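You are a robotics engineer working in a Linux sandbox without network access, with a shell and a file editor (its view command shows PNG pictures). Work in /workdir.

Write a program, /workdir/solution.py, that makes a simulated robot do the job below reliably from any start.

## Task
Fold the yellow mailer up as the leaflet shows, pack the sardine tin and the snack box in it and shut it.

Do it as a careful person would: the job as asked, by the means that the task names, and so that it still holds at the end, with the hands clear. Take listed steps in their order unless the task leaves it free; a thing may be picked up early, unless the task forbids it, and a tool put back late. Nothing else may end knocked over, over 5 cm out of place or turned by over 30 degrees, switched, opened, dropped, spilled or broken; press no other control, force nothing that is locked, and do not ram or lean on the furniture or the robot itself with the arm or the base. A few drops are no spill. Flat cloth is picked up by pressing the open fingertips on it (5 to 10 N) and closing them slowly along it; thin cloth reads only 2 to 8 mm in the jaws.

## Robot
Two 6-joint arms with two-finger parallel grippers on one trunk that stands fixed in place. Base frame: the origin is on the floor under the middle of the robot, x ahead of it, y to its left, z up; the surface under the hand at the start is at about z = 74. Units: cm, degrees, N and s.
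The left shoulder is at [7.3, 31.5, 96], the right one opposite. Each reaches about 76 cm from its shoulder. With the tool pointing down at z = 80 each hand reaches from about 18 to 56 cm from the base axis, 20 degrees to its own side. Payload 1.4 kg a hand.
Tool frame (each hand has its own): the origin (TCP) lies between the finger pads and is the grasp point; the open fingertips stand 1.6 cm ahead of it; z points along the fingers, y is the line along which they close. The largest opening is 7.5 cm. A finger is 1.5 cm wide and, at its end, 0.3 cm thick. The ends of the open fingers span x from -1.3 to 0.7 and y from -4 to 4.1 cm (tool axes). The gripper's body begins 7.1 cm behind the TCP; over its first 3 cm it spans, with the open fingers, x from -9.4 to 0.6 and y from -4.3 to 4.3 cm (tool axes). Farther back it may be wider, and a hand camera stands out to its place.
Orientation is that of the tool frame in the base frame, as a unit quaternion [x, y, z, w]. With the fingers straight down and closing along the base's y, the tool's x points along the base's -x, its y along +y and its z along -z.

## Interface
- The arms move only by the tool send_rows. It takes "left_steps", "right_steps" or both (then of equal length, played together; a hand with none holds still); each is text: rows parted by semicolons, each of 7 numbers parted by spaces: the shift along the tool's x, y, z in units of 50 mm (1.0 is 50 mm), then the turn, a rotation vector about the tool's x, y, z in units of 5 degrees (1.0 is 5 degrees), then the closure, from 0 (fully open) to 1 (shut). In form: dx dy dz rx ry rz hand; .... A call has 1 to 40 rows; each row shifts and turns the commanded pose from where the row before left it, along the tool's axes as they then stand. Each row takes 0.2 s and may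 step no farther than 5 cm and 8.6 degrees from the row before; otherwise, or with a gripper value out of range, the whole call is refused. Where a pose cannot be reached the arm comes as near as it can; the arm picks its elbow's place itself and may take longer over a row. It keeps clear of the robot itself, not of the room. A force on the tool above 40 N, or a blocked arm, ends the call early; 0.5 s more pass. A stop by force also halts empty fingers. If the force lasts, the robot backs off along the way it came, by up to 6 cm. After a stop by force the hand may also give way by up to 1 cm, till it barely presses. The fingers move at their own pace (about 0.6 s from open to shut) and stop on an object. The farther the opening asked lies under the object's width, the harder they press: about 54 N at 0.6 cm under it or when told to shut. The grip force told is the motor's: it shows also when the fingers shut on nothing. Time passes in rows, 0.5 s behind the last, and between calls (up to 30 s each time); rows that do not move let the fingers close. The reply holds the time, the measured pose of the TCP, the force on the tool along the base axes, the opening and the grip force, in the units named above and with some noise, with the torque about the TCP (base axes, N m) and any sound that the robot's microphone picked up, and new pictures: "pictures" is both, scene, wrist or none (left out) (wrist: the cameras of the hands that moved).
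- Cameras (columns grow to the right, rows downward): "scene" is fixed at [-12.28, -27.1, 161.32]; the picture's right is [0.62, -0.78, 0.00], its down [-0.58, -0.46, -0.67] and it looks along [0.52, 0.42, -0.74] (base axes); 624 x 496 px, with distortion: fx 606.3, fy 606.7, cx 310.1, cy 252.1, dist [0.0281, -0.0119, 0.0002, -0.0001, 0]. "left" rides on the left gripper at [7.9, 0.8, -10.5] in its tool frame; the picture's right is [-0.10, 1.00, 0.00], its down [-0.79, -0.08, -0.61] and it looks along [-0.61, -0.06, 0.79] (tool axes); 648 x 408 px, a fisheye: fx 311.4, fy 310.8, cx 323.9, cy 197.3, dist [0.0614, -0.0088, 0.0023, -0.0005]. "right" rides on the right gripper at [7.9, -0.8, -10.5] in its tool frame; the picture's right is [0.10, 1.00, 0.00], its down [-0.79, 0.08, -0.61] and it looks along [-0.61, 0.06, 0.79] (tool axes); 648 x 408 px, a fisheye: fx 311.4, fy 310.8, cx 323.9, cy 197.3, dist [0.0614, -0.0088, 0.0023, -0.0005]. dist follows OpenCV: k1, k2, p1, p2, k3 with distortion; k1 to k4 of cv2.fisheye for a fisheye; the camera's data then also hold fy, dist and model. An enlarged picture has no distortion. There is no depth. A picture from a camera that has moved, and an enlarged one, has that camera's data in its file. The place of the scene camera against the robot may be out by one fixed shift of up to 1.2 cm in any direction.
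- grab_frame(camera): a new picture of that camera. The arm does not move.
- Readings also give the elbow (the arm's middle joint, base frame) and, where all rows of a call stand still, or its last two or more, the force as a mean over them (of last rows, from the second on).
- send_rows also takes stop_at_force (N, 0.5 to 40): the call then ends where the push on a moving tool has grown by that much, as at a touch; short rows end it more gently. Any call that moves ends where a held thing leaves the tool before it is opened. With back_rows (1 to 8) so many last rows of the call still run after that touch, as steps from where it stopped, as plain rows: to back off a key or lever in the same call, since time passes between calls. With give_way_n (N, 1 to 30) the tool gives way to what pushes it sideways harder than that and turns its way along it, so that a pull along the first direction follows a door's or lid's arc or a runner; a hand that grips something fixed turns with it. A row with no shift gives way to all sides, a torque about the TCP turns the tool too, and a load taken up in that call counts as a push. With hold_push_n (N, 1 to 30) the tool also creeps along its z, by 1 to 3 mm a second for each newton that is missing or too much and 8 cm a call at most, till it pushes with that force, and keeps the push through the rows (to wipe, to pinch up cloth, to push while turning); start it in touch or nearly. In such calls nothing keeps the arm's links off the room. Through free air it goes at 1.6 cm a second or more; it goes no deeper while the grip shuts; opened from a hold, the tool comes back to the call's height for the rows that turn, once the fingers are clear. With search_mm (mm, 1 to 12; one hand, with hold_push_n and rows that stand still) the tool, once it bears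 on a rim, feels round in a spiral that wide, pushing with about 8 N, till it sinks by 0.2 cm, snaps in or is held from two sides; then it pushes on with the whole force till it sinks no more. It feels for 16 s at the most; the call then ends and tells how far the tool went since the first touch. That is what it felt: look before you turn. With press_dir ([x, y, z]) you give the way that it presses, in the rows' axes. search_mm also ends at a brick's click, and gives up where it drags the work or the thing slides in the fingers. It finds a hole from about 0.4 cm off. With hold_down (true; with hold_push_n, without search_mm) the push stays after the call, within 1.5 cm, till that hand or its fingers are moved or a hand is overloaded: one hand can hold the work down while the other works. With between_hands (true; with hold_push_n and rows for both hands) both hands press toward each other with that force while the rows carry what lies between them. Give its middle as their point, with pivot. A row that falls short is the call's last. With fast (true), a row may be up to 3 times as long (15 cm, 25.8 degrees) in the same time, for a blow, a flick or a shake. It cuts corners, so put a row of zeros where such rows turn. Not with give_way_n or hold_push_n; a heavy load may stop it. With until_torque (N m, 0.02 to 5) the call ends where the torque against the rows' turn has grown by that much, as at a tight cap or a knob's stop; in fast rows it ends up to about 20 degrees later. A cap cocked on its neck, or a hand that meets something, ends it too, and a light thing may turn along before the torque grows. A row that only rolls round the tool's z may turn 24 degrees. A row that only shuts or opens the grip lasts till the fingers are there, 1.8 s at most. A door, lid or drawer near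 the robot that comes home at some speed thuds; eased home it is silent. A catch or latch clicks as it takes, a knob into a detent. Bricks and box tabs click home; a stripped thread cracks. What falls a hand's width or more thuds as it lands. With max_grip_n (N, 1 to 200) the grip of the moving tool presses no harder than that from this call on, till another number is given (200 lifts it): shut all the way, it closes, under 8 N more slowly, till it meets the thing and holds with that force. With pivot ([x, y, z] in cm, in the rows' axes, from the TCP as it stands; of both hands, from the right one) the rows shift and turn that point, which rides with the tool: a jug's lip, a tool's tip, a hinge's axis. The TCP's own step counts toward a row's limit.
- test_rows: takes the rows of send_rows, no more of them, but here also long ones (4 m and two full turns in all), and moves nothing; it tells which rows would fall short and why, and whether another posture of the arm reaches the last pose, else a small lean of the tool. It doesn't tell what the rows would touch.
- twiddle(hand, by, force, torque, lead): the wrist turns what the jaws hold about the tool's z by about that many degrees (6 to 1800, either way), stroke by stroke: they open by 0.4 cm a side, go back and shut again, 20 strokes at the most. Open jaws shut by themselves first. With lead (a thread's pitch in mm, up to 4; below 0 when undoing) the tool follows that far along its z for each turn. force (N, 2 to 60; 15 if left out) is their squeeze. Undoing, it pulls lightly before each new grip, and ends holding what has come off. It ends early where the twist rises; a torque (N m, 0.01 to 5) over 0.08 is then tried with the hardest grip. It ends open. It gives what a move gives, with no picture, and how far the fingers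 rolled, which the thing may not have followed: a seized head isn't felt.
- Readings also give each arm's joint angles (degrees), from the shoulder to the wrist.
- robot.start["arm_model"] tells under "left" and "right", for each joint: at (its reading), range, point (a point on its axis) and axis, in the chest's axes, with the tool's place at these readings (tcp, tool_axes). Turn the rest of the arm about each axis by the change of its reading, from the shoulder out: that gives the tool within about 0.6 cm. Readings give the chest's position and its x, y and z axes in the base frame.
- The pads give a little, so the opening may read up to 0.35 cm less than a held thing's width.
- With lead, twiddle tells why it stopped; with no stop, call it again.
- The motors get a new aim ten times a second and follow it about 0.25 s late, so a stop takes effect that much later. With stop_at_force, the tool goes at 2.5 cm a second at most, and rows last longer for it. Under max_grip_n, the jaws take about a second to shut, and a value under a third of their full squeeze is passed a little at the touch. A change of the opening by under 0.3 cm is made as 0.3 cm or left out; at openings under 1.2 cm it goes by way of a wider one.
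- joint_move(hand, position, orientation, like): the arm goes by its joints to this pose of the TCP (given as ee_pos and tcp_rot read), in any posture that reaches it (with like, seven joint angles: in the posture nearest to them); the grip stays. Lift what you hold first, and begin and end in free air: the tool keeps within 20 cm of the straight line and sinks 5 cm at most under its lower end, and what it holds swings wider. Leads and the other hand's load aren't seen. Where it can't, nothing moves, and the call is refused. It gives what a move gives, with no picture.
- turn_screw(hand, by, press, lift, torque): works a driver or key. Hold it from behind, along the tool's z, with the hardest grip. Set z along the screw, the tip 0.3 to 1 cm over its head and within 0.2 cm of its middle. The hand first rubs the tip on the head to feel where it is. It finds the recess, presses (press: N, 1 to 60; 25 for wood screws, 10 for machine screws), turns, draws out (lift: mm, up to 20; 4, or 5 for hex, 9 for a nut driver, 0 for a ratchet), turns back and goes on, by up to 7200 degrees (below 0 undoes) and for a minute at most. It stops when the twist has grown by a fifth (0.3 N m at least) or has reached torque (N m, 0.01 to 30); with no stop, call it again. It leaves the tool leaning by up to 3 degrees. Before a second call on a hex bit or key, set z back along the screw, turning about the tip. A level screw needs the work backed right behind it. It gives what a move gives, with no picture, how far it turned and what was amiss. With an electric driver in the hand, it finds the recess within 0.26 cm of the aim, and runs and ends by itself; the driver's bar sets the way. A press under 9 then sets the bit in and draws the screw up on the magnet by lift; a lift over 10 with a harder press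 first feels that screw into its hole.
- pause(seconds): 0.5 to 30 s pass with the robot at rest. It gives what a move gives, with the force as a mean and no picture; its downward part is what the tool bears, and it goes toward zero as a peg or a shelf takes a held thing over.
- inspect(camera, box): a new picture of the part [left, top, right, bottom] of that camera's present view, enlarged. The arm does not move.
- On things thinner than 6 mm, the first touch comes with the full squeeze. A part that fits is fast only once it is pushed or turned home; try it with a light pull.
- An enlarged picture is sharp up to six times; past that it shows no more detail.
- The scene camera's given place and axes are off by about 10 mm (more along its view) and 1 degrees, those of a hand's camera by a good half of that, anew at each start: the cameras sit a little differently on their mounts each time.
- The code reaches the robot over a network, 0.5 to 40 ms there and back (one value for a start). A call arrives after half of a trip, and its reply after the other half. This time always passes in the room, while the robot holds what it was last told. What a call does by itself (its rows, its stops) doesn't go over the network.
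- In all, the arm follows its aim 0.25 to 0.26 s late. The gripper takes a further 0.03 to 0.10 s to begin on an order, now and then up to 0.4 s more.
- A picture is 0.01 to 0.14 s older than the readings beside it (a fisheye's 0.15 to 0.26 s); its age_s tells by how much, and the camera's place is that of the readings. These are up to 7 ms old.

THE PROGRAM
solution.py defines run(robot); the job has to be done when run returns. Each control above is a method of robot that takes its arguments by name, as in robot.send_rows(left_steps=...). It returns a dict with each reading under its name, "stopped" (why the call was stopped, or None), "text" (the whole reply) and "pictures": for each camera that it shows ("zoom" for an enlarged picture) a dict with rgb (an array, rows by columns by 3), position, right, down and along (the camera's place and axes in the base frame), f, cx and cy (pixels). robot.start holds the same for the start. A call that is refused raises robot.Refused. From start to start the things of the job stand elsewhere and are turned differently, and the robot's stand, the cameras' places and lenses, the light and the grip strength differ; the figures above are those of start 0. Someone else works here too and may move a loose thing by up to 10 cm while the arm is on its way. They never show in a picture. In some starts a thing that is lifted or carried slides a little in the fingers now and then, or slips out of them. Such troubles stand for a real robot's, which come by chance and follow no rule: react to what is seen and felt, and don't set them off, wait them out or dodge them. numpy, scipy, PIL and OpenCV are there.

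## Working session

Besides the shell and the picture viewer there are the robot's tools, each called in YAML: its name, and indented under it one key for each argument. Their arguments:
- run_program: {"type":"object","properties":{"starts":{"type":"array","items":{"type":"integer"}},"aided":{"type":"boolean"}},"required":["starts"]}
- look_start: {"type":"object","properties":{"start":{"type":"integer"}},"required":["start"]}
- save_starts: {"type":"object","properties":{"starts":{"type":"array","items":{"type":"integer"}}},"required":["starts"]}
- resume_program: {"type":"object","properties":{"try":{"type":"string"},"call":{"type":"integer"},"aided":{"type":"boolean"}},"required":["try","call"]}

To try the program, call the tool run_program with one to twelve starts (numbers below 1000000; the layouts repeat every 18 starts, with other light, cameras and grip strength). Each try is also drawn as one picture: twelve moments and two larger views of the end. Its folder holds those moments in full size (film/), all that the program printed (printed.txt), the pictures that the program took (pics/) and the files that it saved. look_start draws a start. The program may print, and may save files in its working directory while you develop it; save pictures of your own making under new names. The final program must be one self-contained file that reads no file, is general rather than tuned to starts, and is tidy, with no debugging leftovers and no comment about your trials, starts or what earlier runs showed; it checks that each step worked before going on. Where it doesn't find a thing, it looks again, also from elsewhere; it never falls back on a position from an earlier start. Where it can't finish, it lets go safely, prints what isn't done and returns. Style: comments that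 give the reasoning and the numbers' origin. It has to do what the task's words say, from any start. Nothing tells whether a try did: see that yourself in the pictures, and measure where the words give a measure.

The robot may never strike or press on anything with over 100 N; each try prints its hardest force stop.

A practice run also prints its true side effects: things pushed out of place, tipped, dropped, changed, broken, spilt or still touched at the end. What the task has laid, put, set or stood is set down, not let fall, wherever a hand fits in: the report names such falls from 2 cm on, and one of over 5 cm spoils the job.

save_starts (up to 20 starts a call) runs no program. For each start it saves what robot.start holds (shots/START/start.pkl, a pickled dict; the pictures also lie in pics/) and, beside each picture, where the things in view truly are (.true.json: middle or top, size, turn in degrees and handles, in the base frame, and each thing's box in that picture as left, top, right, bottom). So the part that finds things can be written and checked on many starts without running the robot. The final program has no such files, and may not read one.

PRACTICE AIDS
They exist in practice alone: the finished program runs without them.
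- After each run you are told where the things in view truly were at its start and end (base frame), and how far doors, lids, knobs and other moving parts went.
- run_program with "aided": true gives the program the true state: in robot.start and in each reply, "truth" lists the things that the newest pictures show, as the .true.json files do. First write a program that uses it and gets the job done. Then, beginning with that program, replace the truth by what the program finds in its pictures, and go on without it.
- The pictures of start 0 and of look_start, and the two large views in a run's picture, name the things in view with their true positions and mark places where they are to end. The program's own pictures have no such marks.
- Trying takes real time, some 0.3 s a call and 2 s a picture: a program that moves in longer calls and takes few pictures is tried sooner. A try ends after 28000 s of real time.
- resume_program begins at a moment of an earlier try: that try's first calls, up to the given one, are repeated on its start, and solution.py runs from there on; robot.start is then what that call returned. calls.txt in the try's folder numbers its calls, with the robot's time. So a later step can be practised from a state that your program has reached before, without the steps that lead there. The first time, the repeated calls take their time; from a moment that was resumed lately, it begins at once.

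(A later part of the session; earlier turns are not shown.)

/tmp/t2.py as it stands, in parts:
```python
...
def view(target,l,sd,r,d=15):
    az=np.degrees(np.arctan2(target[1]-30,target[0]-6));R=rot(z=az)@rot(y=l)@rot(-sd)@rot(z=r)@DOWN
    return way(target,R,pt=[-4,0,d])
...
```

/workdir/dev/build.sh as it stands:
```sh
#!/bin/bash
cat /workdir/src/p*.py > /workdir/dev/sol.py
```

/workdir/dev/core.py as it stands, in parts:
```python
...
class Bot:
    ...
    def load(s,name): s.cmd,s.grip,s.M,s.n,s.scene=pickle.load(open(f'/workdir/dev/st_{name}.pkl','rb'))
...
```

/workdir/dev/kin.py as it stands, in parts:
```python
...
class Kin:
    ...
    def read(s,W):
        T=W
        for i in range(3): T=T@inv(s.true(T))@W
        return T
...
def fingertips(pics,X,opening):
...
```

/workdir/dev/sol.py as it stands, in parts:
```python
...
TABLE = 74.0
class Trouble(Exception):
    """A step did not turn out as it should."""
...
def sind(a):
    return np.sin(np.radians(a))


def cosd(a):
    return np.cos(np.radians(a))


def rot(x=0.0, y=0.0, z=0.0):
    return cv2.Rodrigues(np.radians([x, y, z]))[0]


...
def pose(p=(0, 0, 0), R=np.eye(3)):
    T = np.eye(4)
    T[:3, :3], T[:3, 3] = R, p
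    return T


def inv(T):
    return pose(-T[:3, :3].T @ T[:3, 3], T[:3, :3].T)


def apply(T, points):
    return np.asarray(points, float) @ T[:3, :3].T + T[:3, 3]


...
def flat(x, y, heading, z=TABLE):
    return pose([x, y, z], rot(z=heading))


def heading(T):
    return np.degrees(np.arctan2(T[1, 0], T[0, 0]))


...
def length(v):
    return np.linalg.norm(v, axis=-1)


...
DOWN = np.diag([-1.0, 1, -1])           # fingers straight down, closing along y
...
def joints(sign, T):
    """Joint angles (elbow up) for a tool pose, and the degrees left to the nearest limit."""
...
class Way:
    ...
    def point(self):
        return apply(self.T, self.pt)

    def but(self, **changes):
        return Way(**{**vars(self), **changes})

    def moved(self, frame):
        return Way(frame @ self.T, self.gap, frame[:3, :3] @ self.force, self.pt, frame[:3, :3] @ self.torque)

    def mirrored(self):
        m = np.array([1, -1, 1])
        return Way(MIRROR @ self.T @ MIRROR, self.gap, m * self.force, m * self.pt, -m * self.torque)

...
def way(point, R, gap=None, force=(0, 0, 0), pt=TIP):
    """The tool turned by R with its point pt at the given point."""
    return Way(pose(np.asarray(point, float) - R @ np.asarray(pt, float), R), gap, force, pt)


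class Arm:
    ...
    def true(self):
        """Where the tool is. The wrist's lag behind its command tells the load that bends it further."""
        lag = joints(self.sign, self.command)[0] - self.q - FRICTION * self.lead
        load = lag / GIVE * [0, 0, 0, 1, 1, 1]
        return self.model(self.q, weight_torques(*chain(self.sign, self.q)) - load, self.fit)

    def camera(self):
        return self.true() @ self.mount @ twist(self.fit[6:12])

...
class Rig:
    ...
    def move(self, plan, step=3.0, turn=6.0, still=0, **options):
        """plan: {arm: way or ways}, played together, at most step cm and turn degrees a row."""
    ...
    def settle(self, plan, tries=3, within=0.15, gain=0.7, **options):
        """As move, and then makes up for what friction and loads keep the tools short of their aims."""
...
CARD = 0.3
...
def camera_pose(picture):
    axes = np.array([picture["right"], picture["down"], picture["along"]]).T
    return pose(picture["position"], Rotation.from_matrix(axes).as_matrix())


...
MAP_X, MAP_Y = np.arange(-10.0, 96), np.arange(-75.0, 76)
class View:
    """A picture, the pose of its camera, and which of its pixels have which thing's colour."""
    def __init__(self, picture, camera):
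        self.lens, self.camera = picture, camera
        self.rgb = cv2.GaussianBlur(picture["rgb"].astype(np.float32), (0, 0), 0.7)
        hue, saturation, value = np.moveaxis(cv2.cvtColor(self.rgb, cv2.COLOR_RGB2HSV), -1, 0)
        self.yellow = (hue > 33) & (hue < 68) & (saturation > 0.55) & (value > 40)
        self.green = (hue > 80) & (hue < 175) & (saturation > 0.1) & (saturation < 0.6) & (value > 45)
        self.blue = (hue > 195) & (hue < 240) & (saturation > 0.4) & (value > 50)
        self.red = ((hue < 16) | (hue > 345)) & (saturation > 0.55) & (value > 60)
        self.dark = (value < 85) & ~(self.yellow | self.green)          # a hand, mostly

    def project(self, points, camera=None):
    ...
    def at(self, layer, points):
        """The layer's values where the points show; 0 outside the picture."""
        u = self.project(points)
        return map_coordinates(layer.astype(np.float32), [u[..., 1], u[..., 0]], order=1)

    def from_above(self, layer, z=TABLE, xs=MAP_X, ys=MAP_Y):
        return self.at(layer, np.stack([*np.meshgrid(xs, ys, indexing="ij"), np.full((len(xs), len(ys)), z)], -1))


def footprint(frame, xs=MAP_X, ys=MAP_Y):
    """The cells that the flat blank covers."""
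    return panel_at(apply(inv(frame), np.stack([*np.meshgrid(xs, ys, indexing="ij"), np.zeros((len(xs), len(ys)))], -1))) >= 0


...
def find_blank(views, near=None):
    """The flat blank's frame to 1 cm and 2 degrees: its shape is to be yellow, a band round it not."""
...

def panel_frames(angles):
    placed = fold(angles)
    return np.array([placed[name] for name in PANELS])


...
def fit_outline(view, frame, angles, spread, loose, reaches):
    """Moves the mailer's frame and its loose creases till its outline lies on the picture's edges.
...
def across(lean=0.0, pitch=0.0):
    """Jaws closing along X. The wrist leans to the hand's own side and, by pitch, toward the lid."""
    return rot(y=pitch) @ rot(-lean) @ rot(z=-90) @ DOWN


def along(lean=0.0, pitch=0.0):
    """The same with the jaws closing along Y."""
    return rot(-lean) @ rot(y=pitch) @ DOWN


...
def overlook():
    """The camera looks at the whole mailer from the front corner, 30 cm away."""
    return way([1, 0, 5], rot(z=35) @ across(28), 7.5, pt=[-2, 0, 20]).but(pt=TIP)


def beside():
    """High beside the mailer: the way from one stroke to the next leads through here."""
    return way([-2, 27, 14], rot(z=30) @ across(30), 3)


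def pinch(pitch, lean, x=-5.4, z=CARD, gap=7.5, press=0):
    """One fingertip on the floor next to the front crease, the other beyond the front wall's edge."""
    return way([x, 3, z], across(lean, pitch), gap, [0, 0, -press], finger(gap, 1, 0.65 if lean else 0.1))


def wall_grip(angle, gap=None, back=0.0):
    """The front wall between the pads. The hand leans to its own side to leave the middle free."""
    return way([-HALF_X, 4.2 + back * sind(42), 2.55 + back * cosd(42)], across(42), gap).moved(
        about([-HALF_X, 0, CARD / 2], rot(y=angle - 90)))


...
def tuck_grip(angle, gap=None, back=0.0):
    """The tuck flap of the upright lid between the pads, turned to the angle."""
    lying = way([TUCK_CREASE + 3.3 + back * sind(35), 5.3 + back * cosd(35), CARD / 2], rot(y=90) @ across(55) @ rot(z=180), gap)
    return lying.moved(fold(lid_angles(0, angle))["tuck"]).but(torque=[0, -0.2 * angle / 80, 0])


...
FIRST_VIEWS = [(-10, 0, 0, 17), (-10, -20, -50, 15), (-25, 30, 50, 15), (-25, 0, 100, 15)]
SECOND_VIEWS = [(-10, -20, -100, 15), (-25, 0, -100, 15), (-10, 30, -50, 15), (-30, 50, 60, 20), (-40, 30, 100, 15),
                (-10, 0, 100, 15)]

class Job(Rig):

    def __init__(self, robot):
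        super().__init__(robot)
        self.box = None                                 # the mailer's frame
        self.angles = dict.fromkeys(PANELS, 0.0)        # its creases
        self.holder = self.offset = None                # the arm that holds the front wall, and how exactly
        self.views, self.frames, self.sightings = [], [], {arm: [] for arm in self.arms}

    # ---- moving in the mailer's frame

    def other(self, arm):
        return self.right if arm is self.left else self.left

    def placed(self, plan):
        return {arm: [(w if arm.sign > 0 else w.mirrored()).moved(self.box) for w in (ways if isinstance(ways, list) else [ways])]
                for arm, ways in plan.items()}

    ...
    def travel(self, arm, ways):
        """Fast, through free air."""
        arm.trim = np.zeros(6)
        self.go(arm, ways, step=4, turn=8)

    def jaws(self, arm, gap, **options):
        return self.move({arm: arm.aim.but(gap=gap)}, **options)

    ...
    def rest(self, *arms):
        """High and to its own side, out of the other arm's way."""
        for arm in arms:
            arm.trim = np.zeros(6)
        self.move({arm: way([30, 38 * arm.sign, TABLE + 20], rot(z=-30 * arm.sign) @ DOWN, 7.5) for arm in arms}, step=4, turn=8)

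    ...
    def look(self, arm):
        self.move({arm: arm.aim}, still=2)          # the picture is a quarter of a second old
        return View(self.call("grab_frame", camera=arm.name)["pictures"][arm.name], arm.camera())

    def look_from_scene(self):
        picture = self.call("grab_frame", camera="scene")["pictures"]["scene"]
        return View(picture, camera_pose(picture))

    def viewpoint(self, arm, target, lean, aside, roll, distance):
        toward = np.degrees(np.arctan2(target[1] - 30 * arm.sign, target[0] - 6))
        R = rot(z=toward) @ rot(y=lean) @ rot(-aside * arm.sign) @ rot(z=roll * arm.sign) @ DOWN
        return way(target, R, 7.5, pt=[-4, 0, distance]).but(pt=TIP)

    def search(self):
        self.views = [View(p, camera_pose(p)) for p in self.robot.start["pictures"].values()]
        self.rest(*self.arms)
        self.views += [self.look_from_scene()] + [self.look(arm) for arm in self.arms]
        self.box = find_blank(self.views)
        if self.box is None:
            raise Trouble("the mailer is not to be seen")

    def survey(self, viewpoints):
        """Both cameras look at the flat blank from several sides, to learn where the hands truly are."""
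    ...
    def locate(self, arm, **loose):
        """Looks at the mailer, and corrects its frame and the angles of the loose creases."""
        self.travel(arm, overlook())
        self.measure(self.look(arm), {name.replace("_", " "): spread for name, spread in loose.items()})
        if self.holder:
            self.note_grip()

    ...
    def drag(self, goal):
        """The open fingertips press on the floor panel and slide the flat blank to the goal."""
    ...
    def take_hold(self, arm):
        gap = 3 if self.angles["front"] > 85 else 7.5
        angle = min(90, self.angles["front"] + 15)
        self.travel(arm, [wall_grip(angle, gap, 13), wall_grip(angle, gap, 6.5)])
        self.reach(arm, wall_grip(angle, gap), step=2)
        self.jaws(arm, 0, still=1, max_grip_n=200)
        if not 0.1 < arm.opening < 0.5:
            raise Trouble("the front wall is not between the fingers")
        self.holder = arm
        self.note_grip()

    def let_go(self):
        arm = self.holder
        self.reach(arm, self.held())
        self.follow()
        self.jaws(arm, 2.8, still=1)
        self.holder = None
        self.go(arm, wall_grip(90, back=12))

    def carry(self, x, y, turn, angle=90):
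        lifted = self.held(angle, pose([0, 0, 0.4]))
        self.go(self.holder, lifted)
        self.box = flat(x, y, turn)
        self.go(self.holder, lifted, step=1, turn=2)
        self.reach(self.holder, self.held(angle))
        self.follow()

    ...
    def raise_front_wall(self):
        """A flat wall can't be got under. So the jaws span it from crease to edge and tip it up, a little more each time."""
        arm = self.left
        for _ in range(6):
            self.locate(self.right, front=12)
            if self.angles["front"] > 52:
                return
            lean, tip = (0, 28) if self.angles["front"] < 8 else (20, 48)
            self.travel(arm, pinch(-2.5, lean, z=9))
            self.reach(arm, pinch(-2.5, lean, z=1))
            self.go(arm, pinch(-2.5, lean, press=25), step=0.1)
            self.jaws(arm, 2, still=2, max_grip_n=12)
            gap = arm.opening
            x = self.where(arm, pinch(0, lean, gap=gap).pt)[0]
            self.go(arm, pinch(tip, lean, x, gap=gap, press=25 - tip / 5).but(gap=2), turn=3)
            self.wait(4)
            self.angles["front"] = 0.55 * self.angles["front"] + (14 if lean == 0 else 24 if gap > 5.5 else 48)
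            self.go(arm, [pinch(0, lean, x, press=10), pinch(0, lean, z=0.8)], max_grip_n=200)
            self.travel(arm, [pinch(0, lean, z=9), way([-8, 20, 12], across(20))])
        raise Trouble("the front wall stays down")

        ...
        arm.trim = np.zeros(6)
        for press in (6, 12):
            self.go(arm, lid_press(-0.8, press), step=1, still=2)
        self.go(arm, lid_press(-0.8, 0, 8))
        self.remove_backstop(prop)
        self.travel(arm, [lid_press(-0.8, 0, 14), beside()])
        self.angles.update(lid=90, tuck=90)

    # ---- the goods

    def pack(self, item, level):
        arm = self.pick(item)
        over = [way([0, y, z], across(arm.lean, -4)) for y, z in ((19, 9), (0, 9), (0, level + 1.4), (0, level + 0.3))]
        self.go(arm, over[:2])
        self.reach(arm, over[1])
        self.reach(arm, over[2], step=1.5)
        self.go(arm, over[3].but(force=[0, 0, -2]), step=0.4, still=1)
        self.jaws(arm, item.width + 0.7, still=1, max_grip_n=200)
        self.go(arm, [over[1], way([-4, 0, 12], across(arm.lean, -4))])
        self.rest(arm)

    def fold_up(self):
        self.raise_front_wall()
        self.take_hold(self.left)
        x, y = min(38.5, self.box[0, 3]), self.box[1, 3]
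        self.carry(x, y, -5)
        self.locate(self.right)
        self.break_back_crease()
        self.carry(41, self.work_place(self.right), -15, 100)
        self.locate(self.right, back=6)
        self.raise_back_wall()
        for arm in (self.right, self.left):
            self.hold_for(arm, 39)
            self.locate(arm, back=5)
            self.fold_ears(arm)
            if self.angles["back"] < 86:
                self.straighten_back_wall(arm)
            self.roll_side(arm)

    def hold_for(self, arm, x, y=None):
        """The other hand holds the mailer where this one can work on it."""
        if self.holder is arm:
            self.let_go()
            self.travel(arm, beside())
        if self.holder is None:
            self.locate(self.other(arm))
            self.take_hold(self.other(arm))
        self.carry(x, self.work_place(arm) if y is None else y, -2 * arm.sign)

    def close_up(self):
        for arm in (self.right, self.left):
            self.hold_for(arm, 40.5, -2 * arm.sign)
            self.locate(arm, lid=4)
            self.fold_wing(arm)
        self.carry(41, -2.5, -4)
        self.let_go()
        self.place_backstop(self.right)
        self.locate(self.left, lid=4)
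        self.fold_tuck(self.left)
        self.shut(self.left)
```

```bash
cd /workdir/dev; cat > /tmp/g.py <<'E'
import sys;sys.path.insert(0,'/workdir/dev')
from sol import *
import json,glob
for i in range(18):
    T=json.load(open(f'/workdir/shots/{i}/pics/000_scene.true.json'));T=T['things'] if isinstance(T,dict) and 'things' in T else T
    o=f'{i:2d}'
    for t in T:
        if t['name'] not in('sardine tin','snack box'): continue
        F=flat(*t['centre'][:2],t['yaw']);sg=1 if t['name'][1]=='a' else -1;ok=[]
        for turn in(0,180):
            for side in(0,10,-10):
                L=[l for l in(0,15,30,42) if all(joints(sg,(F@pose(R=rot(z=turn))@way([0,0,.4],rot(side)@rot(y=-l)@DOWN).T@pose([0,0,-b])))[1]>5 for b in(0,9))]
                if L: ok.append((turn,side,L));break
        o+=f"  {t['name'][:3]} r{length(F[:2,3]-[6,30*sg]):.0f} {ok}".ljust(62)
    print(o)
E
python3 /tmp/g.py
```

```text
 0  sar r41 [(0, 0, [0]), (180, 0, [0, 15, 30, 42])]              sna r41 [(0, 0, [0, 15, 30, 42])]                           
 1  sar r50 [(180, 0, [15, 30, 42])]                              sna r57 [(0, 0, [30, 42])]                                  
 2  sar r48 [(0, 0, [0, 15, 30, 42]), (180, 0, [0])]              sna r41 [(0, 0, [0, 15, 30, 42]), (180, 0, [0, 15])]        
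 3  sar r53 [(0, 0, [30, 42]), (180, 10, [0])]                    sna r41 [(0, 0, [0, 15, 30, 42])]                           
 4  sar r42 [(0, 0, [0, 15, 30, 42]), (180, 0, [0])]              sna r48 [(0, 0, [0, 15, 30, 42]), (180, 0, [0, 15])]        
 5  sar r46 [(180, 0, [0, 15, 30, 42])]                           sna r65 []                                                  
 6  sar r34 [(0, 0, [0, 15, 30, 42]), (180, 0, [0])]              sna r47 [(0, 0, [0, 15, 30, 42])]                           
 7  sar r52 [(0, 0, [15, 30, 42])]                                sna r37 [(0, 0, [0, 15, 30, 42])]                           
 8  sar r46 [(0, 0, [0, 15, 30, 42]), (180, 0, [0, 15, 30])]      sna r51 [(0, 0, [15, 30, 42])]                              
 9  sar r35 [(0, 0, [0, 15, 30, 42])]                             sna r43 [(180, 0, [0, 15, 30, 42])]                         
10  sar r41 [(0, 0, [0, 15, 30, 42])]                             sna r52 [(180, 0, [15, 30, 42])]                            
11  sar r44 [(0, 0, [0, 15, 30, 42])]                             sna r20 [(0, 0, [0, 15])]                                   
12  sar r38 [(180, 0, [0, 15, 30, 42])]                           sna r50 [(0, 0, [0]), (180, 0, [0, 15, 30, 42])]            
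13  sar r54 [(180, 0, [15, 30, 42])]                              sna r39 [(180, 0, [0, 15, 30, 42])]                         
14  sar r28 [(0, 0, [0, 15, 30, 42]), (180, 0, [0, 15])]          sna r60 [(180, 0, [30, 42])]                                
15  sar r48 [(0, 0, [15, 30, 42])]                                sna r54 [(180, 0, [15, 30, 42])]                            
16  sar r47 [(0, 0, [0, 15, 30, 42]), (180, 0, [0])]              sna r51 [(0, 0, [15, 30, 42])]                              
17  sar r30 [(0, 0, [0, 15, 30]), (180, 0, [0, 15, 30])]          sna r43 [(0, 0, [0, 15, 30]), (180, 0, [0, 15, 30])]        
```

```bash
cd /workdir/dev; ls ../runs/052_start15/*.png ../runs/051_start15/*.png ../runs/012_start15 | tr '\n' ' '; cat > /tmp/c.py <<'E'
import sys;sys.path.insert(0,'/workdir/dev')
from sol import *
import json,glob,pickle
C=[]
for i in range(18):
  for cam in('scene','left','right'):
    T=json.load(open(f'/workdir/shots/{i}/pics/000_{cam}.true.json'));T=T['things'] if isinstance(T,dict) and 'things' in T else T
    im=cv2.imread(f'/workdir/shots/{i}/pics/000_{cam}.png')
    for t in T:
        if t['name'] in('sardine tin','snack box'):
            b=[v for k,v in t.items() if 'box' in k][0];C.append(((b[2]-b[0])*(b[3]-b[1]),t['name'],im,b))
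rows=[]
for n in('sardine tin','snack box'):
    r=[]
    for _,_,im,b in sorted([c for c in C if c[1]==n],key=lambda c:-c[0])[:8]:
        c=((b[0]+b[2])/2,(b[1]+b[3])/2);r.append(cv2.resize(cv2.getRectSubPix(im,(100,100),c),(200,200),interpolation=2))
    rows.append(np.hstack(r))
cv2.imwrite('/tmp/v.png',np.vstack(rows))
E
python3 /tmp/c.py
```

```text
../runs/051_start15/film.png ../runs/051_start15/s270_packed.png ../runs/051_start15/s302_wings.png ../runs/051_start15/s312_tuck.png ../runs/052_start15/film.png ../runs/052_start15/s271_packed.png ../runs/052_start15/s309_wings.png ../runs/052_start15/s319_tuck.png  ../runs/012_start15: M.npy calls.txt film film.png fit.pkl log.txt pics printed.txt s002_l.pkl s002_l.png s004_l.pkl s004_l.png s006_l.pkl s006_l.png s008_l.pkl s008_l.png s010_l.pkl s010_l.png s012_l.pkl s012_l.png s014_l.pkl s014_l.png s016_l.pkl s016_l.png s018_l.pkl s018_l.png s020_l.pkl s020_l.png s022_l.pkl s022_l.png s024_l.pkl s024_l.png s026_l.pkl s026_l.png s028_l.pkl s028_l.png s030_l.pkl s030_l.png s032_l.pkl s032_l.png s034_l.pkl s034_l.png s036_l.pkl s036_l.png s038_l.pkl s038_l.png s040_l.pkl s040_l.png s042_l.pkl s042_l.png s044_l.pkl s044_l.png s046_l.pkl s046_l.png s048_l.pkl s048_l.png s050_l.pkl s050_l.png s052_l.pkl s052_l.png s054_l.pkl s054_l.png s056_l.pkl s056_l.png s058_l.pkl s058_l.png s060_l.pkl s060_l.png s063_r.pkl s063_r.png s065_r.pkl s065_r.png s067_r.pkl s067_r.png s069_r.pkl s069_r.png s071_r.pkl s071_r.png s073_r.pkl s073_r.png s075_r.pkl s075_r.png s077_r.pkl s077_r.png s079_r.pkl s079_r.png s081_r.pkl s081_r.png s083_r.pkl s083_r.png s085_r.pkl s085_r.png s087_r.pkl s087_r.png s089_r.pkl s089_r.png s091_r.pkl s091_r.png s093_r.pkl s093_r.png s095_r.pkl s095_r.png s097_r.pkl s097_r.png s099_r.pkl s099_r.png s101_r.pkl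 s101_r.png s103_r.pkl s103_r.png s105_r.pkl s105_r.png s107_r.pkl s107_r.png s109_r.pkl s109_r.png s111_r.pkl s111_r.png s113_r.pkl s113_r.png s115_r.pkl s115_r.png s117_r.pkl s117_r.png s119_r.pkl s119_r.png s121_r.pkl s121_r.png solution.py Traceback (most recent call last):
  File "/tmp/c.py", line 11, in <module>
    b=[v for k,v in t.items() if 'box' in k][0];C.append(((b[2]-b[0])*(b[3]-b[1]),t['name'],im,b))
      ~~~~~~~~~~~~~~~~~~~~~~~~~~~~~~~~~~~~~~^^^
IndexError: list index out of range
```

View /tmp/v.png

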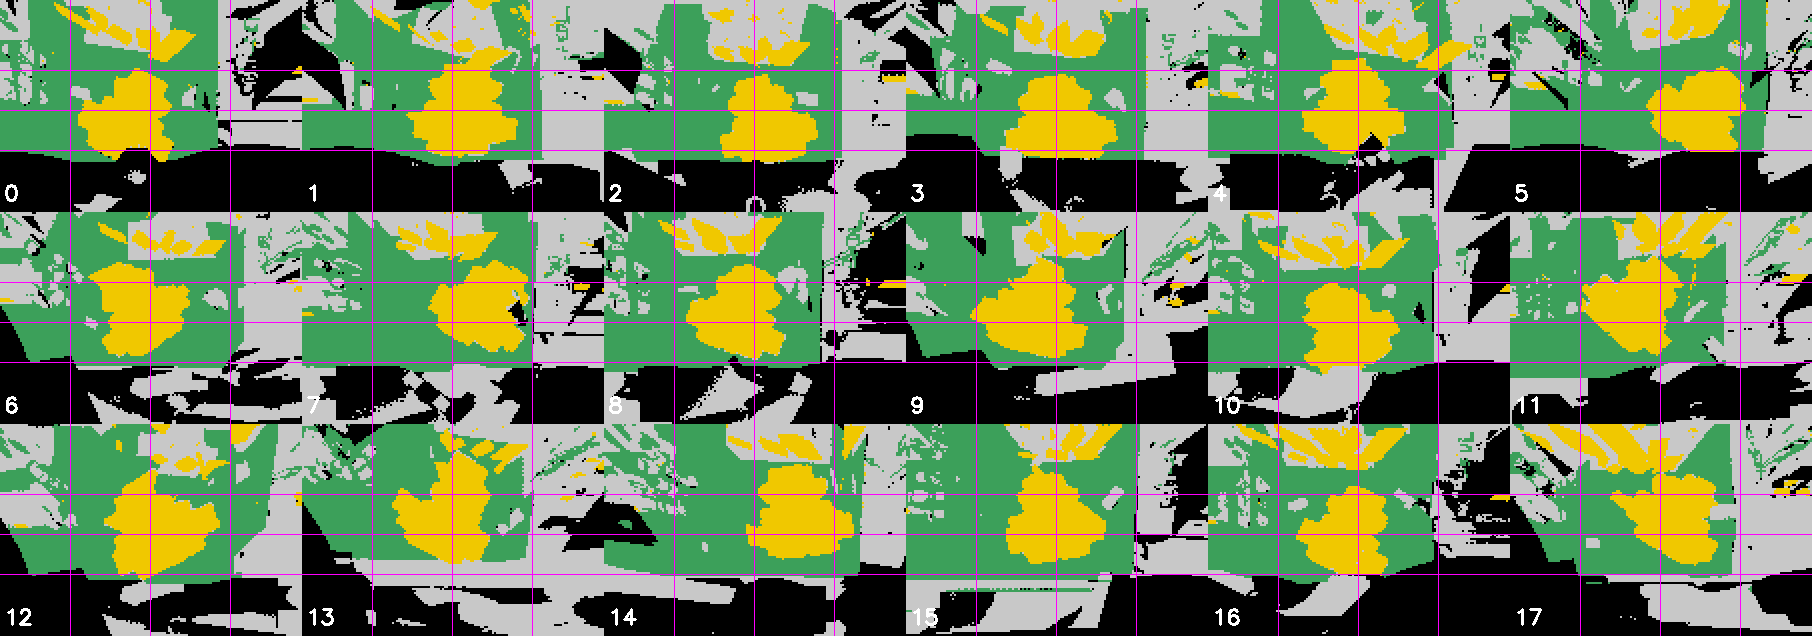

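```bash
cd /workdir/dev; cat > /tmp/c.py <<'E'
import sys;sys.path.insert(0,'/workdir/dev')
from sol import *
import json,glob,pickle
C=[]
for i in range(18):
  S=pickle.load(open(f'/workdir/shots/{i}/start.pkl','rb'))
  for cam in('scene','left','right'):
    T=json.load(open(f'/workdir/shots/{i}/pics/000_{cam}.true.json'));T=T['things'] if isinstance(T,dict) and 'things' in T else T
    p=S['pictures'][cam];v=View(p,camera_pose(p))
    for t in T:
        if t['name'] in('sardine tin','snack box'):
            u=v.project(t['centre']);C.append((p['f']/length(t['centre']-v.camera[:3,3])*(abs(u[0]-324)>190 or u[1]<150 or cam=='scene'),t['name'],p['rgb'][:,:,::-1].copy(),u))
rows=[]
for n in('sardine tin','snack box'):
    rows.append(np.hstack([cv2.resize(cv2.getRectSubPix(im,(110,110),tuple(u)),(200,200),interpolation=2) for _,_,im,u in sorted([c for c in C if c[1]==n],key=lambda c:-c[0])[:7]]))
cv2.imwrite('/tmp/v.png',np.vstack(rows))
E
python3 /tmp/c.py
```

```text
(no output)
```

View /tmp/v.png

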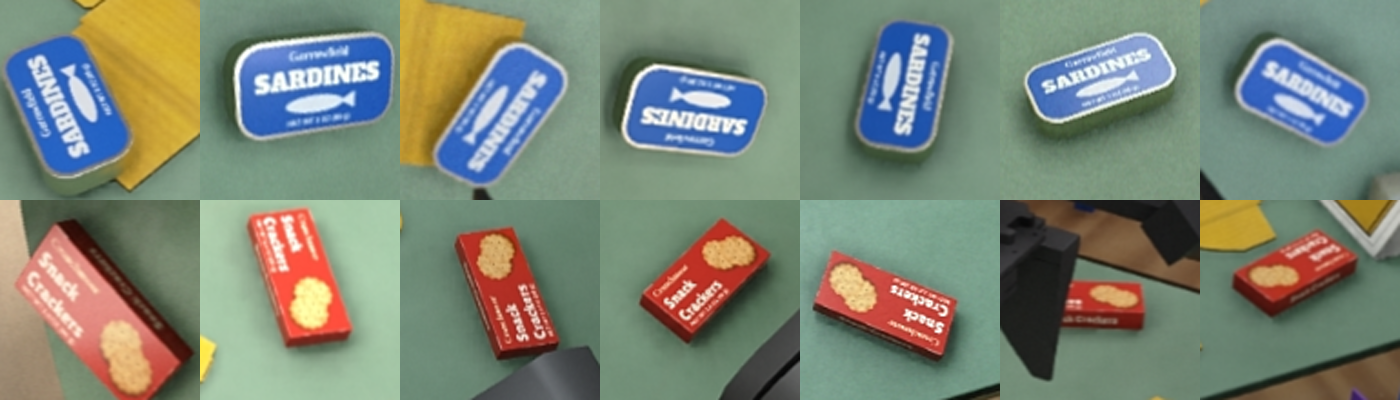

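```bash
cd /workdir; python3 - <<'E'
p='src/p3_vision.py';s=open(p).read()
s=s.replace("self.red = ((hue < 16) | (hue > 345)) & (saturation > 0.55) & (value > 60)","self.red = ((hue < 13) | (hue > 340)) & (saturation > 0.33) & (value > 30)")
s=s.replace("self.blue = (hue > 195) & (hue < 240) & (saturation > 0.4) & (value > 50)","self.blue = (hue > 200) & (hue < 240) & (saturation > 0.33) & (value > 70)")
s=s.replace('''def panel_frames(angles):''','''class Item:
    """One of the goods. Both are 2 cm high; patch is the size of what has its colour, seen from above."""

    def __init__(self, name, colour, patch, width, grip, coloured_sides):
        self.name, self.colour, self.patch, self.width, self.grip = name, colour, patch, width, grip
        self.coloured_sides, self.frame = coloured_sides, None


def find_item(view, item, level=0.0):
    """The item's frame, with X along it, and by how many cm its size is off; None if it doesn't show whole."""
    xs, ys, z = np.arange(12, 85, 0.15), np.arange(-65, 75, 0.15), TABLE + level + 2
    mask = (view.from_above(getattr(view, item.colour), z, xs, ys) > 0.5).astype(np.uint8)
    mask = cv2.morphologyEx(cv2.morphologyEx(mask, cv2.MORPH_OPEN, np.ones((2, 2))), cv2.MORPH_CLOSE, np.ones((7, 7)))
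    eye, found = view.camera[:3, 3], []
    for contour in cv2.findContours(mask, cv2.RETR_EXTERNAL, cv2.CHAIN_APPROX_SIMPLE)[0]:
        if not 30 < cv2.contourArea(contour) * 0.15 ** 2 < 200:
            continue
        shape = (cv2.convexHull(contour)[:, 0, ::-1] * 0.15 + [xs[0], ys[0]]).astype(np.float32)
        if item.coloured_sides:         # the top is where the outline, laid on the top's and on the foot's level, overlaps
            foot = (eye[:2] + (shape - eye[:2]) * (eye[2] - z + 2) / (eye[2] - z)).astype(np.float32)
            area, shape = cv2.intersectConvexConvex(shape, foot)
            if area < 20:
                continue
        (x, y), (a, b), angle = cv2.minAreaRect(shape)
        frame = flat(x, y, angle if a > b else angle + 90, TABLE + level)
        around = apply(frame, [[9 * cosd(t), 6.5 * sind(t), 0] for t in range(0, 360, 15)])
        off = max(abs(max(a, b) - item.patch[0]), abs(min(a, b) - item.patch[1]))
        if off < 0.5 + 0.015 * length(eye - frame[:3, 3]) and view.at(view.green | view.yellow, around).mean() > 0.4:
            found.append((off, frame))
    return min(found, key=lambda f: f[0])[::-1] if found else None


def panel_frames(angles):''')
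open(p,'w').write(s)
E
dev/build.sh; cat > /tmp/c.py <<'E'
import sys;sys.path.insert(0,'/workdir/dev')
from sol import *
import json,glob,pickle,time
IT=[Item("sardine tin","blue",(9.9,5.1),5.6,25,False),Item("snack box","red",(11.5,5.2),5.2,9,True)]
for i in range(18):
  S=pickle.load(open(f'/workdir/shots/{i}/start.pkl','rb'));o=f'{i:2d}'
  T=json.load(open(f'/workdir/shots/{i}/pics/000_scene.true.json'));T={t['name']:t for t in (T['things'] if isinstance(T,dict) and 'things' in T else T)}
  for it in IT:
    for cam in('scene','left','right'):
      p=S['pictures'][cam];v=View(p,camera_pose(p));t0=time.time();r=find_item(v,it);t=T[it.name]
      o+=(f" {cam[0]}:{length(r[0][:2,3]-t['centre'][:2]):.1f},{(heading(r[0])-t['yaw']+90)%180-90:.0f},o{r[1]:.1f}" if r else ' -').ljust(16)
    o+='|'
  print(o)
print(time.time()-t0)
E
python3 /tmp/c.py
```

```text
 0 s:1.9,2,o0.1    -               -              | s:2.6,1,o0.1    -               -              |
 1 -               -               r:6.4,4,o0.6   | s:1.7,1,o0.3    -               -              |
 2 s:0.8,0,o0.2    -               -              | s:1.1,1,o0.3    -               r:60.7,-19,o0.9|
 3 -               -               r:3.2,0,o0.8   | s:3.4,-0,o0.1   -               -              |
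 4 s:5.5,-1,o0.2   l:2.3,-3,o0.3   -              | s:4.0,0,o0.3    -               -              |
 5 s:1.1,-1,o0.2   -               -              | s:0.5,-1,o0.4   -               r:71.8,-24,o0.4|
 6 s:2.8,0,o0.3    l:0.6,-1,o0.1   -              | -               l:2.2,0,o0.2    -              |
 7 s:2.7,1,o0.5    l:2.8,-0,o1.1   -              | -               -               r:74.8,31,o1.9 |
 8 s:2.4,1,o0.1    -               -              | -               l:8.5,3,o1.3    -              |
 9 s:2.3,0,o0.3    l:1.3,1,o0.1    -              | -               l:2.9,-1,o0.3   -              |
10 s:3.7,1,o0.0    l:1.9,6,o0.7    -              | s:2.6,-1,o0.2   -               -              |
11 -               -               r:4.0,4,o0.1   | -               -               r:1.2,3,o0.2   |
12 s:2.5,0,o0.4    l:3.9,7,o0.8    -              | -               -               -              |
13 s:1.8,-1,o0.1   -               -              | -               -               r:1.5,-5,o0.9  |
14 s:6.1,0,o0.9    l:0.7,-1,o0.3   -              | s:4.5,1,o0.2    -               r:76.8,49,o1.0 |
15 s:1.7,-1,o0.3   -               -              | s:1.2,-0,o0.2   -               -              |
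16 s:1.1,0,o0.1    -               -              | s:1.3,0,o0.3    -               r:2.2,-1,o0.4  |
17 s:0.7,0,o0.3    l:1.2,2,o0.1    -              | -               l:2.0,2,o0.5    r:4.1,-3,o0.9  |
0.03605794906616211
```

```bash
cd /workdir; python3 - <<'E'
p='src/p3_vision.py';s=open(p).read()
a=s.index("        around = apply(frame, [[9");b=s.index("    return min(found")
s=s[:a]+'''        # A can's side may have the same size and colour, but its lid, not the bench, shows behind it.
        around = apply(frame, [[7.2 * np.clip(1.5 * cosd(t), -1, 1), 4 * np.clip(1.5 * sind(t), -1, 1), 2] for t in range(0, 360, 9)])
        odd = 1 - view.at(view.green | view.yellow | view.dark | getattr(view, item.colour), around).mean()
        off = max(abs(max(a, b) - item.patch[0]), abs(min(a, b) - item.patch[1])) + 5 * odd
        if off < 0.8 + 0.012 * length(eye - frame[:3, 3]) and length(eye[:2] - [x, y]) < 1.7 * (eye[2] - z):
            found.append((off, frame))
'''+s[b:]
open(p,'w').write(s)
E
dev/build.sh; python3 /tmp/c.py
```

```text
 0 s:1.9,2,o0.3    -               -              | s:2.6,1,o0.5    -               -              |
 1 -               -               -              | -               -               -              |
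 2 s:0.8,0,o0.2    -               -              | s:1.1,1,o0.3    -               -              |
 3 -               -               -              | s:3.4,-0,o0.4   -               -              |
 4 s:5.5,-1,o0.2   l:2.3,-3,o0.3   -              | s:4.0,0,o1.2    -               -              |
 5 s:1.1,-1,o1.3   -               -              | s:0.5,-1,o0.9   -               -              |
 6 s:2.8,0,o0.3    l:0.6,-1,o0.1   -              | -               l:2.2,0,o0.2    -              |
 7 s:2.7,1,o0.5    l:2.8,-0,o1.1   -              | -               -               -              |
 8 s:2.4,1,o0.1    -               -              | -               -               -              |
 9 s:2.3,0,o0.6    l:1.3,1,o0.1    -              | -               l:2.9,-1,o0.5   -              |
10 s:3.7,1,o0.2    l:1.9,6,o0.7    -              | s:2.6,-1,o0.6   -               -              |
11 -               -               -              | -               -               -              |
12 s:2.5,0,o0.5    l:3.9,7,o1.0    -              | -               -               -              |
13 s:1.8,-1,o1.2   -               -              | -               -               r:1.5,-5,o0.9  |
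14 -               l:0.7,-1,o0.3   -              | s:4.5,1,o0.8    -               -              |
15 s:1.7,-1,o0.3   -               -              | s:1.2,-0,o0.2   -               -              |
16 s:1.1,0,o0.1    -               -              | s:1.3,0,o0.6    -               r:2.2,-1,o0.4  |
17 s:0.7,0,o0.3    l:1.2,2,o0.1    -              | -               -               -              |
0.03782916069030762
```

```bash
cd /workdir; python3 - <<'E'
p='src/p5_job.py';s=open(p).read()
a=s.index("    # ---- the goods");b=s.index("    def fold_up")
s=s[:a]+'''    # ---- the goods

    def hunt(self, item, views=()):
        """Finds the item in these pictures, or else by looking round, first where it was last."""
        found = [f for f in (find_item(view, item) for view in views) if f]
        last = np.array([45, 0, TABLE]) if item.frame is None else item.frame[:3, 3]
        spots = [np.array([x, sign * y, TABLE]) for x, y in LOOKOUTS for sign in (1, -1)]
        for spot in [None] + sorted(spots, key=lambda p: length(p - last)):
            if found:
                item.frame = min(found, key=lambda f: f[1])[0]
                return
            if spot is None:
                view = self.look_from_scene()
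            else:
                arm = self.left if spot[1] > 0 else self.right
                self.rest(self.other(arm))
                self.move({arm: self.viewpoint(arm, spot, -22, 0, 0, 26)}, step=4, turn=8)
                view = self.look(arm)
            found = [f for f in [find_item(view, item)] if f]
        raise Trouble(f"the {item.name} is not to be seen")

    def awkward(self, arm, ways):
        """Infinite if a pose is out of reach or at the robot's body; else the more the hand may hit, the higher."""
        corners = np.concatenate([apply(w.T, HAND_CORNERS) for w in ways])
        margin = min(arm.margin(w) for w in ways)
        if margin < 4 or (corners[:, 0] + 9 * (np.abs(corners[:, 1]) > 42)).min() < 17.5:
            return np.inf
        low = corners[corners[:, 2] < TABLE + 12]
        return 10 / margin + (1 - map_coordinates(self.free, [low[:, 0] - MAP_X[0], low[:, 1] - MAP_Y[0]], order=1)).sum()

    def slide(self, item):
        """An item that no hand can take is drawn nearer by the fingertips."""
        top = item.frame[:3, 3] + [0, 0, 2]
        arm = self.left if top[1] > 0 else self.right
        shift = np.array([46, 24 * arm.sign, top[2]]) - top
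        shift *= min(1, 14 / length(shift))
        choices = []
        for lean in (0, 20, 42):
            for roll in (0, 45, -45, 90, -90):
                touch = way(top, self.viewpoint(arm, top, -lean, 0, 0, 0).T[:3, :3] @ rot(z=roll), 2.2)
                choices.append([touch.moved(pose(d)) for d in ([0, 0, 7], [0, 0, 0.7], [0, 0, 0], shift, shift + [0, 0, 7])])
        ways = min(choices, key=lambda ways: self.awkward(arm, ways))
        if self.awkward(arm, ways) == np.inf:
            raise Trouble(f"the {item.name} is out of reach")
        self.move({arm: ways[0]}, step=4, turn=8)
        seen = find_item(self.look(arm), item)
        if seen and length(seen[0][:2, 3] - top[:2]) > 1:
            item.frame = seen[0]
            return
        self.settle({arm: ways[1]})
        self.move({arm: ways[2].but(force=[0, 0, -4])}, step=0.2)
        self.move({arm: ways[3].but(force=[0, 0, -4])}, step=1)
        self.move({arm: [ways[3], ways[4]]})
        item.frame = pose(shift) @ item.frame
        self.hunt(item, [self.look(arm)])

    def pick(self, item):
        """Takes the item by its long sides and gives the arm and its lean, or None if it has to try again."""
        def grasp(turn, lean, back):
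            w = way([0, 0, 0.4], rot(z=turn) @ along(0, -lean), 7.5).moved(item.frame)
            return w.but(T=w.T @ pose([0, 0, -back]))

        cost, arm, turn, lean = min(((self.awkward(arm, [grasp(turn, lean, back) for back in (0, 11)]) + abs(lean - 15) / 30 - arm.sign,
                                      arm, turn, lean) for arm in self.arms for turn in (0, 180) for lean in (0, 15, 30, 42)),
                                    key=lambda choice: choice[0])
        if cost == np.inf:
            return self.slide(item)
        self.rest(self.other(arm))
        for back in (11, 5.5):          # it may have been moved while the arm was on its way
            self.move({arm: grasp(turn, lean, back)}, step=4, turn=8)
            seen = find_item(self.look(arm), item)
            if not seen:
                self.rest(arm)
                return self.hunt(item, [self.look(arm)])
            change = inv(item.frame) @ seen[0]
            item.frame = seen[0] @ flat(0, 0, 180 * (change[0, 0] < 0), 0)
            if length(change[:2, 3]) > 3 or abs(change[0, 1]) > sind(12):
                return None
        self.settle({arm: grasp(turn, lean, 3.5)})
        self.settle({arm: grasp(turn, lean, 0)}, step=1.5)
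        self.jaws(arm, 0, still=1, max_grip_n=item.grip)
        if abs(arm.opening - item.width + 0.1) < 0.4:
            return arm, lean
        self.release(arm, 7.5)

    def release(self, arm, gap):
        self.jaws(arm, gap, still=1, max_grip_n=200)
        self.move({arm: arm.aim.but(T=pose([0, 0, 8]) @ arm.aim.T, force=[0, 0, 0])})

    def deliver(self, item, route):
        """Carries the item along route(arm, lean) and sets it down at its end. Gives the arm that did."""
        for _ in range(10):
            held = self.pick(item)
            if not held:
                continue
            arm, (*path, down) = held[0], route(*held)
            try:
                self.move({arm: [arm.aim.moved(pose([0, 0, CARRY]))] + path}, step=2.5, turn=5)
                self.settle({arm: path[-1]})
                self.settle({arm: down.moved(pose([0, 0, 1.1]))}, step=1.5)
                self.move({arm: down.but(force=[0, 0, -2])}, step=0.4, still=1)
                if arm.opening < item.width - 0.6:
                    raise Trouble("the fingers are empty")
            except Trouble:
                item.frame = flat(*arm.true()[:2, 3], 0)
                self.release(arm, 7.5)
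                self.rest(arm)
                self.hunt(item, [self.look(arm)])
                continue
            self.release(arm, item.width + 0.7)
            item.frame = flat(*down.point[:2], heading(down.T))
            return arm
        raise Trouble(f"the {item.name} can't be got hold of")

    def park(self, item, y):
        """The left hand lays it on the free bench to the far left. What it can't reach is first put in the middle."""
        def bare(x):
            return self.free[int(x - 7 - MAP_X[0]):int(x + 11 - MAP_X[0]), int(y - 5 - MAP_Y[0]):int(y + 6 - MAP_Y[0])].mean()

        def route(arm, lean):
            x = max(range(30, 41), key=lambda x: bare(x) - 0.002 * abs(x - 33))
            points = [(36, 25, CARRY), (x, 38, CARRY), (x, y, CARRY), (x, y, 0)] if arm is self.left else [(38, -2, CARRY), (38, -2, 0.1)]
            return [way([px, py, TABLE + 0.3 + z], along(0, -lean)) for px, py, z in points]

        for _ in range(3):
            if self.deliver(item, route) is self.left:
                return
        raise Trouble(f"the {item.name} stays in the way")

    def pack(self, item, level):
        def route(arm, lean):
            ways = [way([x, y, z], across(lean, -4)) for x, y, z in ((-3, 30, CARRY), (-2.5, 19, 9), (-2, 0, 9), (0, 0, 9), (0, 0, level + 0.3))]
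            return self.placed({arm: ways})[arm]

        arm = self.deliver(item, route)
        self.travel(arm, [way([-4, 0, 13], arm.aim.T[:3, :3] if 0 else across(20, -4)), beside()])

    # ---- all in order

    def measure_room(self):
        """How far the bench is free: ahead, to the left and to the right."""
        seen = np.max([view.from_above(view.green) for view in self.views], axis=0) > 0.5
        seen |= cv2.dilate(footprint(self.box).astype(np.uint8), np.ones((5, 5))) > 0
        self.free = cv2.blur(cv2.morphologyEx(seen.astype(np.float32), cv2.MORPH_CLOSE, np.ones((2, 2))), (3, 3))
        ahead = self.free[:, np.abs(MAP_Y - self.box[1, 3] / 2) < 14].mean(1)
        aside = self.free[(MAP_X > 42) & (MAP_X < 62)].mean(0)
        self.room = {"far": min(MAP_X[(MAP_X > 56) & (ahead < 0.5)], default=MAP_X[-1]),
                     "left": min(MAP_Y[(MAP_Y > 20) & (aside < 0.75)], default=MAP_Y[-1]),
                     "right": max(MAP_Y[(MAP_Y < -20) & (aside < 0.3)], default=MAP_Y[0])}

    def prepare(self):
        self.search()
        self.survey(FIRST_VIEWS)
        self.measure_room()
        for item, y in zip(self.items[::-1], (47, 57)[::-1]) if 0 else zip(self.items, (47, 58)):
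            self.hunt(item, self.views)
            self.park(item, y)
        self.rest(self.left)
        self.locate_blank()
        self.drag(flat(min(40, self.room["far"] - 31.5), np.clip(-2, self.room["right"] + 30, None), -5))
        self.survey(SECOND_VIEWS)
        self.measure_room()

    def locate_blank(self):
        arm = self.left if self.box[1, 3] > -5 else self.right
        self.move({arm: self.viewpoint(arm, self.box[:3, 3] + [2, 0, 0], -20, 0, 0, 18)}, step=4, turn=8)
        view = self.look(arm)
        self.views.append(view)
        self.box = find_blank([view], self.box)
        self.measure(view, {})
        self.rest(arm)

    def measure(self, view, loose):
        frame, self.angles, count, _ = fit_outline(view, self.box, self.angles, [1, 1, 0.1, 0.3, 0.3, 3], loose, (16, 8, 4))
        self.box = flat(*frame[:2, 3], heading(frame))

    def fill(self):
        self.carry(40, -3, 0)
        self.let_go()
        self.rest(self.right)
        self.locate(self.left, lid=4)
        self.rest(self.left)
        for item, level in zip(self.items, (CARD, CARD + 2)):
            self.pack(item, level)

'''+s[b:]
s=s.replace("zip(self.items[::-1], (47, 57)[::-1]) if 0 else ","").replace("arm.aim.T[:3, :3] if 0 else ","")
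s=s.replace('''

class Job(Rig):
''','''LOOKOUTS = [(48, 27), (36, 42), (60, 30), (30, 22), (62, 42)]
CARRY = 2.6         # cm over the bench: just enough to pass over the other item
# The hand's outermost points: the camera, the fingers' sloping backs, their outer sides and their ends.
HAND_CORNERS = np.array([[x, sign * y, z] for x, y, z in ((9.8, 1.5, -10.5), (9.8, 1.5, -13.5), (-9.4, 5, -5), (-4.6, 5, -2.7),
                                                          (0.7, 6.2, -5), (0, 4, 1.6)) for sign in (1, -1)])


class Job(Rig):
''')
s=s.replace('''        self.views, self.frames, self.sightings =''','''        self.items = [Item("sardine tin", "blue", (9.9, 5.1), 5.6, 25, False), Item("snack box", "red", (11.5, 5.2), 5.2, 9, True)]
        self.free = self.room = None                    # where the bench is bare, and how far that reaches
        self.views, self.frames, self.sightings =''')
s=s.replace('''            self.locate(self.right, front=12)
''','''            self.locate(self.right, front=12)
            self.travel(self.right, beside())
''')
s=s.replace("self.travel(arm, [pinch(0, lean, z=9), way([-8, 20, 12], across(20))])","self.travel(arm, [pinch(0, lean, z=9), beside()])")
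s=s.replace("[wall_grip(angle, gap, 13), wall_grip(angle, gap, 6.5)]","[wall_grip(angle, gap, 11).moved(pose([0, 0, 3])), wall_grip(angle, gap, 6.5)]")
open(p,'w').write(s)
E
dev/build.sh; cd dev; python3 - <<'E'
from sol import *
np.set_printoptions(suppress=True,precision=0)
for x,y,h in((32,-2,-5),(40,-2,-5),(40,4,-5),(36,0,-5)):
  for yy in(3,):
    for lean,t in((0,-2.5),(0,28),(20,-2.5),(20,48)): print(x,y,lean,t,joints(1,flat(x,y,h)@pinch(t,lean).T),end=' ')
  print()
for b in(0,5,9): print(joints(1,flat(41,-2.5,-4)@tuck_grip(0,4,b).T))
for T in(40,80): print(joints(1,flat(41,-2.5,-4)@tuck_grip(T,4).T))
for s,x,y,h in((1,39,-2,0),(1,39,-11,0),(-1,32,-2,-5),(-1,41,5,-15),(1,32,13,-27)):
    w=overlook();w=w if s>0 else w.mirrored();print(joints(s,flat(x,y,h)@w.T),overlook().point)
E
```

```text
32 -2 0 -2.5 (array([-64.,  37., 110.,  32.,   2.,  31.]), np.float64(56.47451692700022)) 32 -2 0 28 (array([-53.,  53.,  81.,  65., -20.,  46.]), np.float64(22.56151156944817)) 32 -2 20 -2.5 (array([-58.,  26., 130.,   7., -10.,  36.]), np.float64(45.347829325138406)) 32 -2 20 48 (array([-41.,  61.,  74.,  76., -43.,  57.]), np.float64(12.269687059446994)) 
40 -2 0 -2.5 (array([-54.,  44.,  97.,  37.,   2.,  41.]), np.float64(50.78865033908786)) 40 -2 0 28 (array([-45.,  67.,  54.,  81., -18.,  54.]), np.float64(6.692092302995121)) 40 -2 20 -2.5 (array([-48.,  33., 116.,  15., -13.,  46.]), np.float64(59.191314768973555)) 40 -2 20 48 (array([-35.,  86.,  22., 107., -40.,  64.]), np.float64(-18.792439613364024)) 
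40 4 0 -2.5 (array([-48.,  36., 112.,  30.,   2.,  47.]), np.float64(57.801249038041455)) 40 4 0 28 (array([-39.,  57.,  74.,  73., -15.,  59.]), np.float64(15.251843570704594)) 40 4 20 -2.5 (array([-40.,  27., 127.,  12., -15.,  53.]), np.float64(48.42480364246764)) 40 4 20 48 (array([-29.,  72.,  52.,  95., -36.,  71.]), np.float64(-6.632005651837005)) 
36 0 0 -2.5 (array([-57.,  37., 110.,  32.,   2.,  38.]), np.float64(56.451187453003506)) 36 0 0 28 (array([-47.,  56.,  76.,  70., -18.,  52.]), np.float64(18.145407466697606)) 36 0 20 -2.5 (array([-50.,  27., 127.,  10., -12.,  43.]), np.float64(47.69813146179273)) 36 0 20 48 (array([-36.,  66.,  63.,  85., -41.,  63.]), np.float64(2.733308008242375)) 
(array([ -13.,   38.,   82.,   47.,  -54., -106.]), np.float64(12.040370492311112))
(array([ -8.,  38.,  76.,  61., -55., -97.]), np.float64(21.067893934005042))
(array([ -4.,  39.,  68.,  74., -55., -89.]), np.float64(14.414484078959958))
(array([ -15.,   23.,  119.,  -11.,  -47., -102.]), np.float64(15.581350031466116))
(array([-16.,  33., 136., -71., -43., -93.]), np.float64(17.41079164134682))
(array([-38.,   4., 107.,  42.,  -8.,  15.]), np.float64(46.08598306389053)) [-5.  9. 20.]
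(array([-48.,  17.,  92.,  43.,  -3.,   6.]), np.float64(44.63524670317569)) [-5.  9. 20.]
(array([ 43., -15., 124.,  43.,   3.,  -6.]), np.float64(45.27769846627861)) [-5.  9. 20.]
(array([ 46.,  10., 101.,  42.,  -3.,   5.]), np.float64(46.41549429620172)) [-5.  9. 20.]
(array([ -6.,  -7., 116.,  64., -27.,  74.]), np.float64(24.439467055181545)) [-5.  9. 20.]
```

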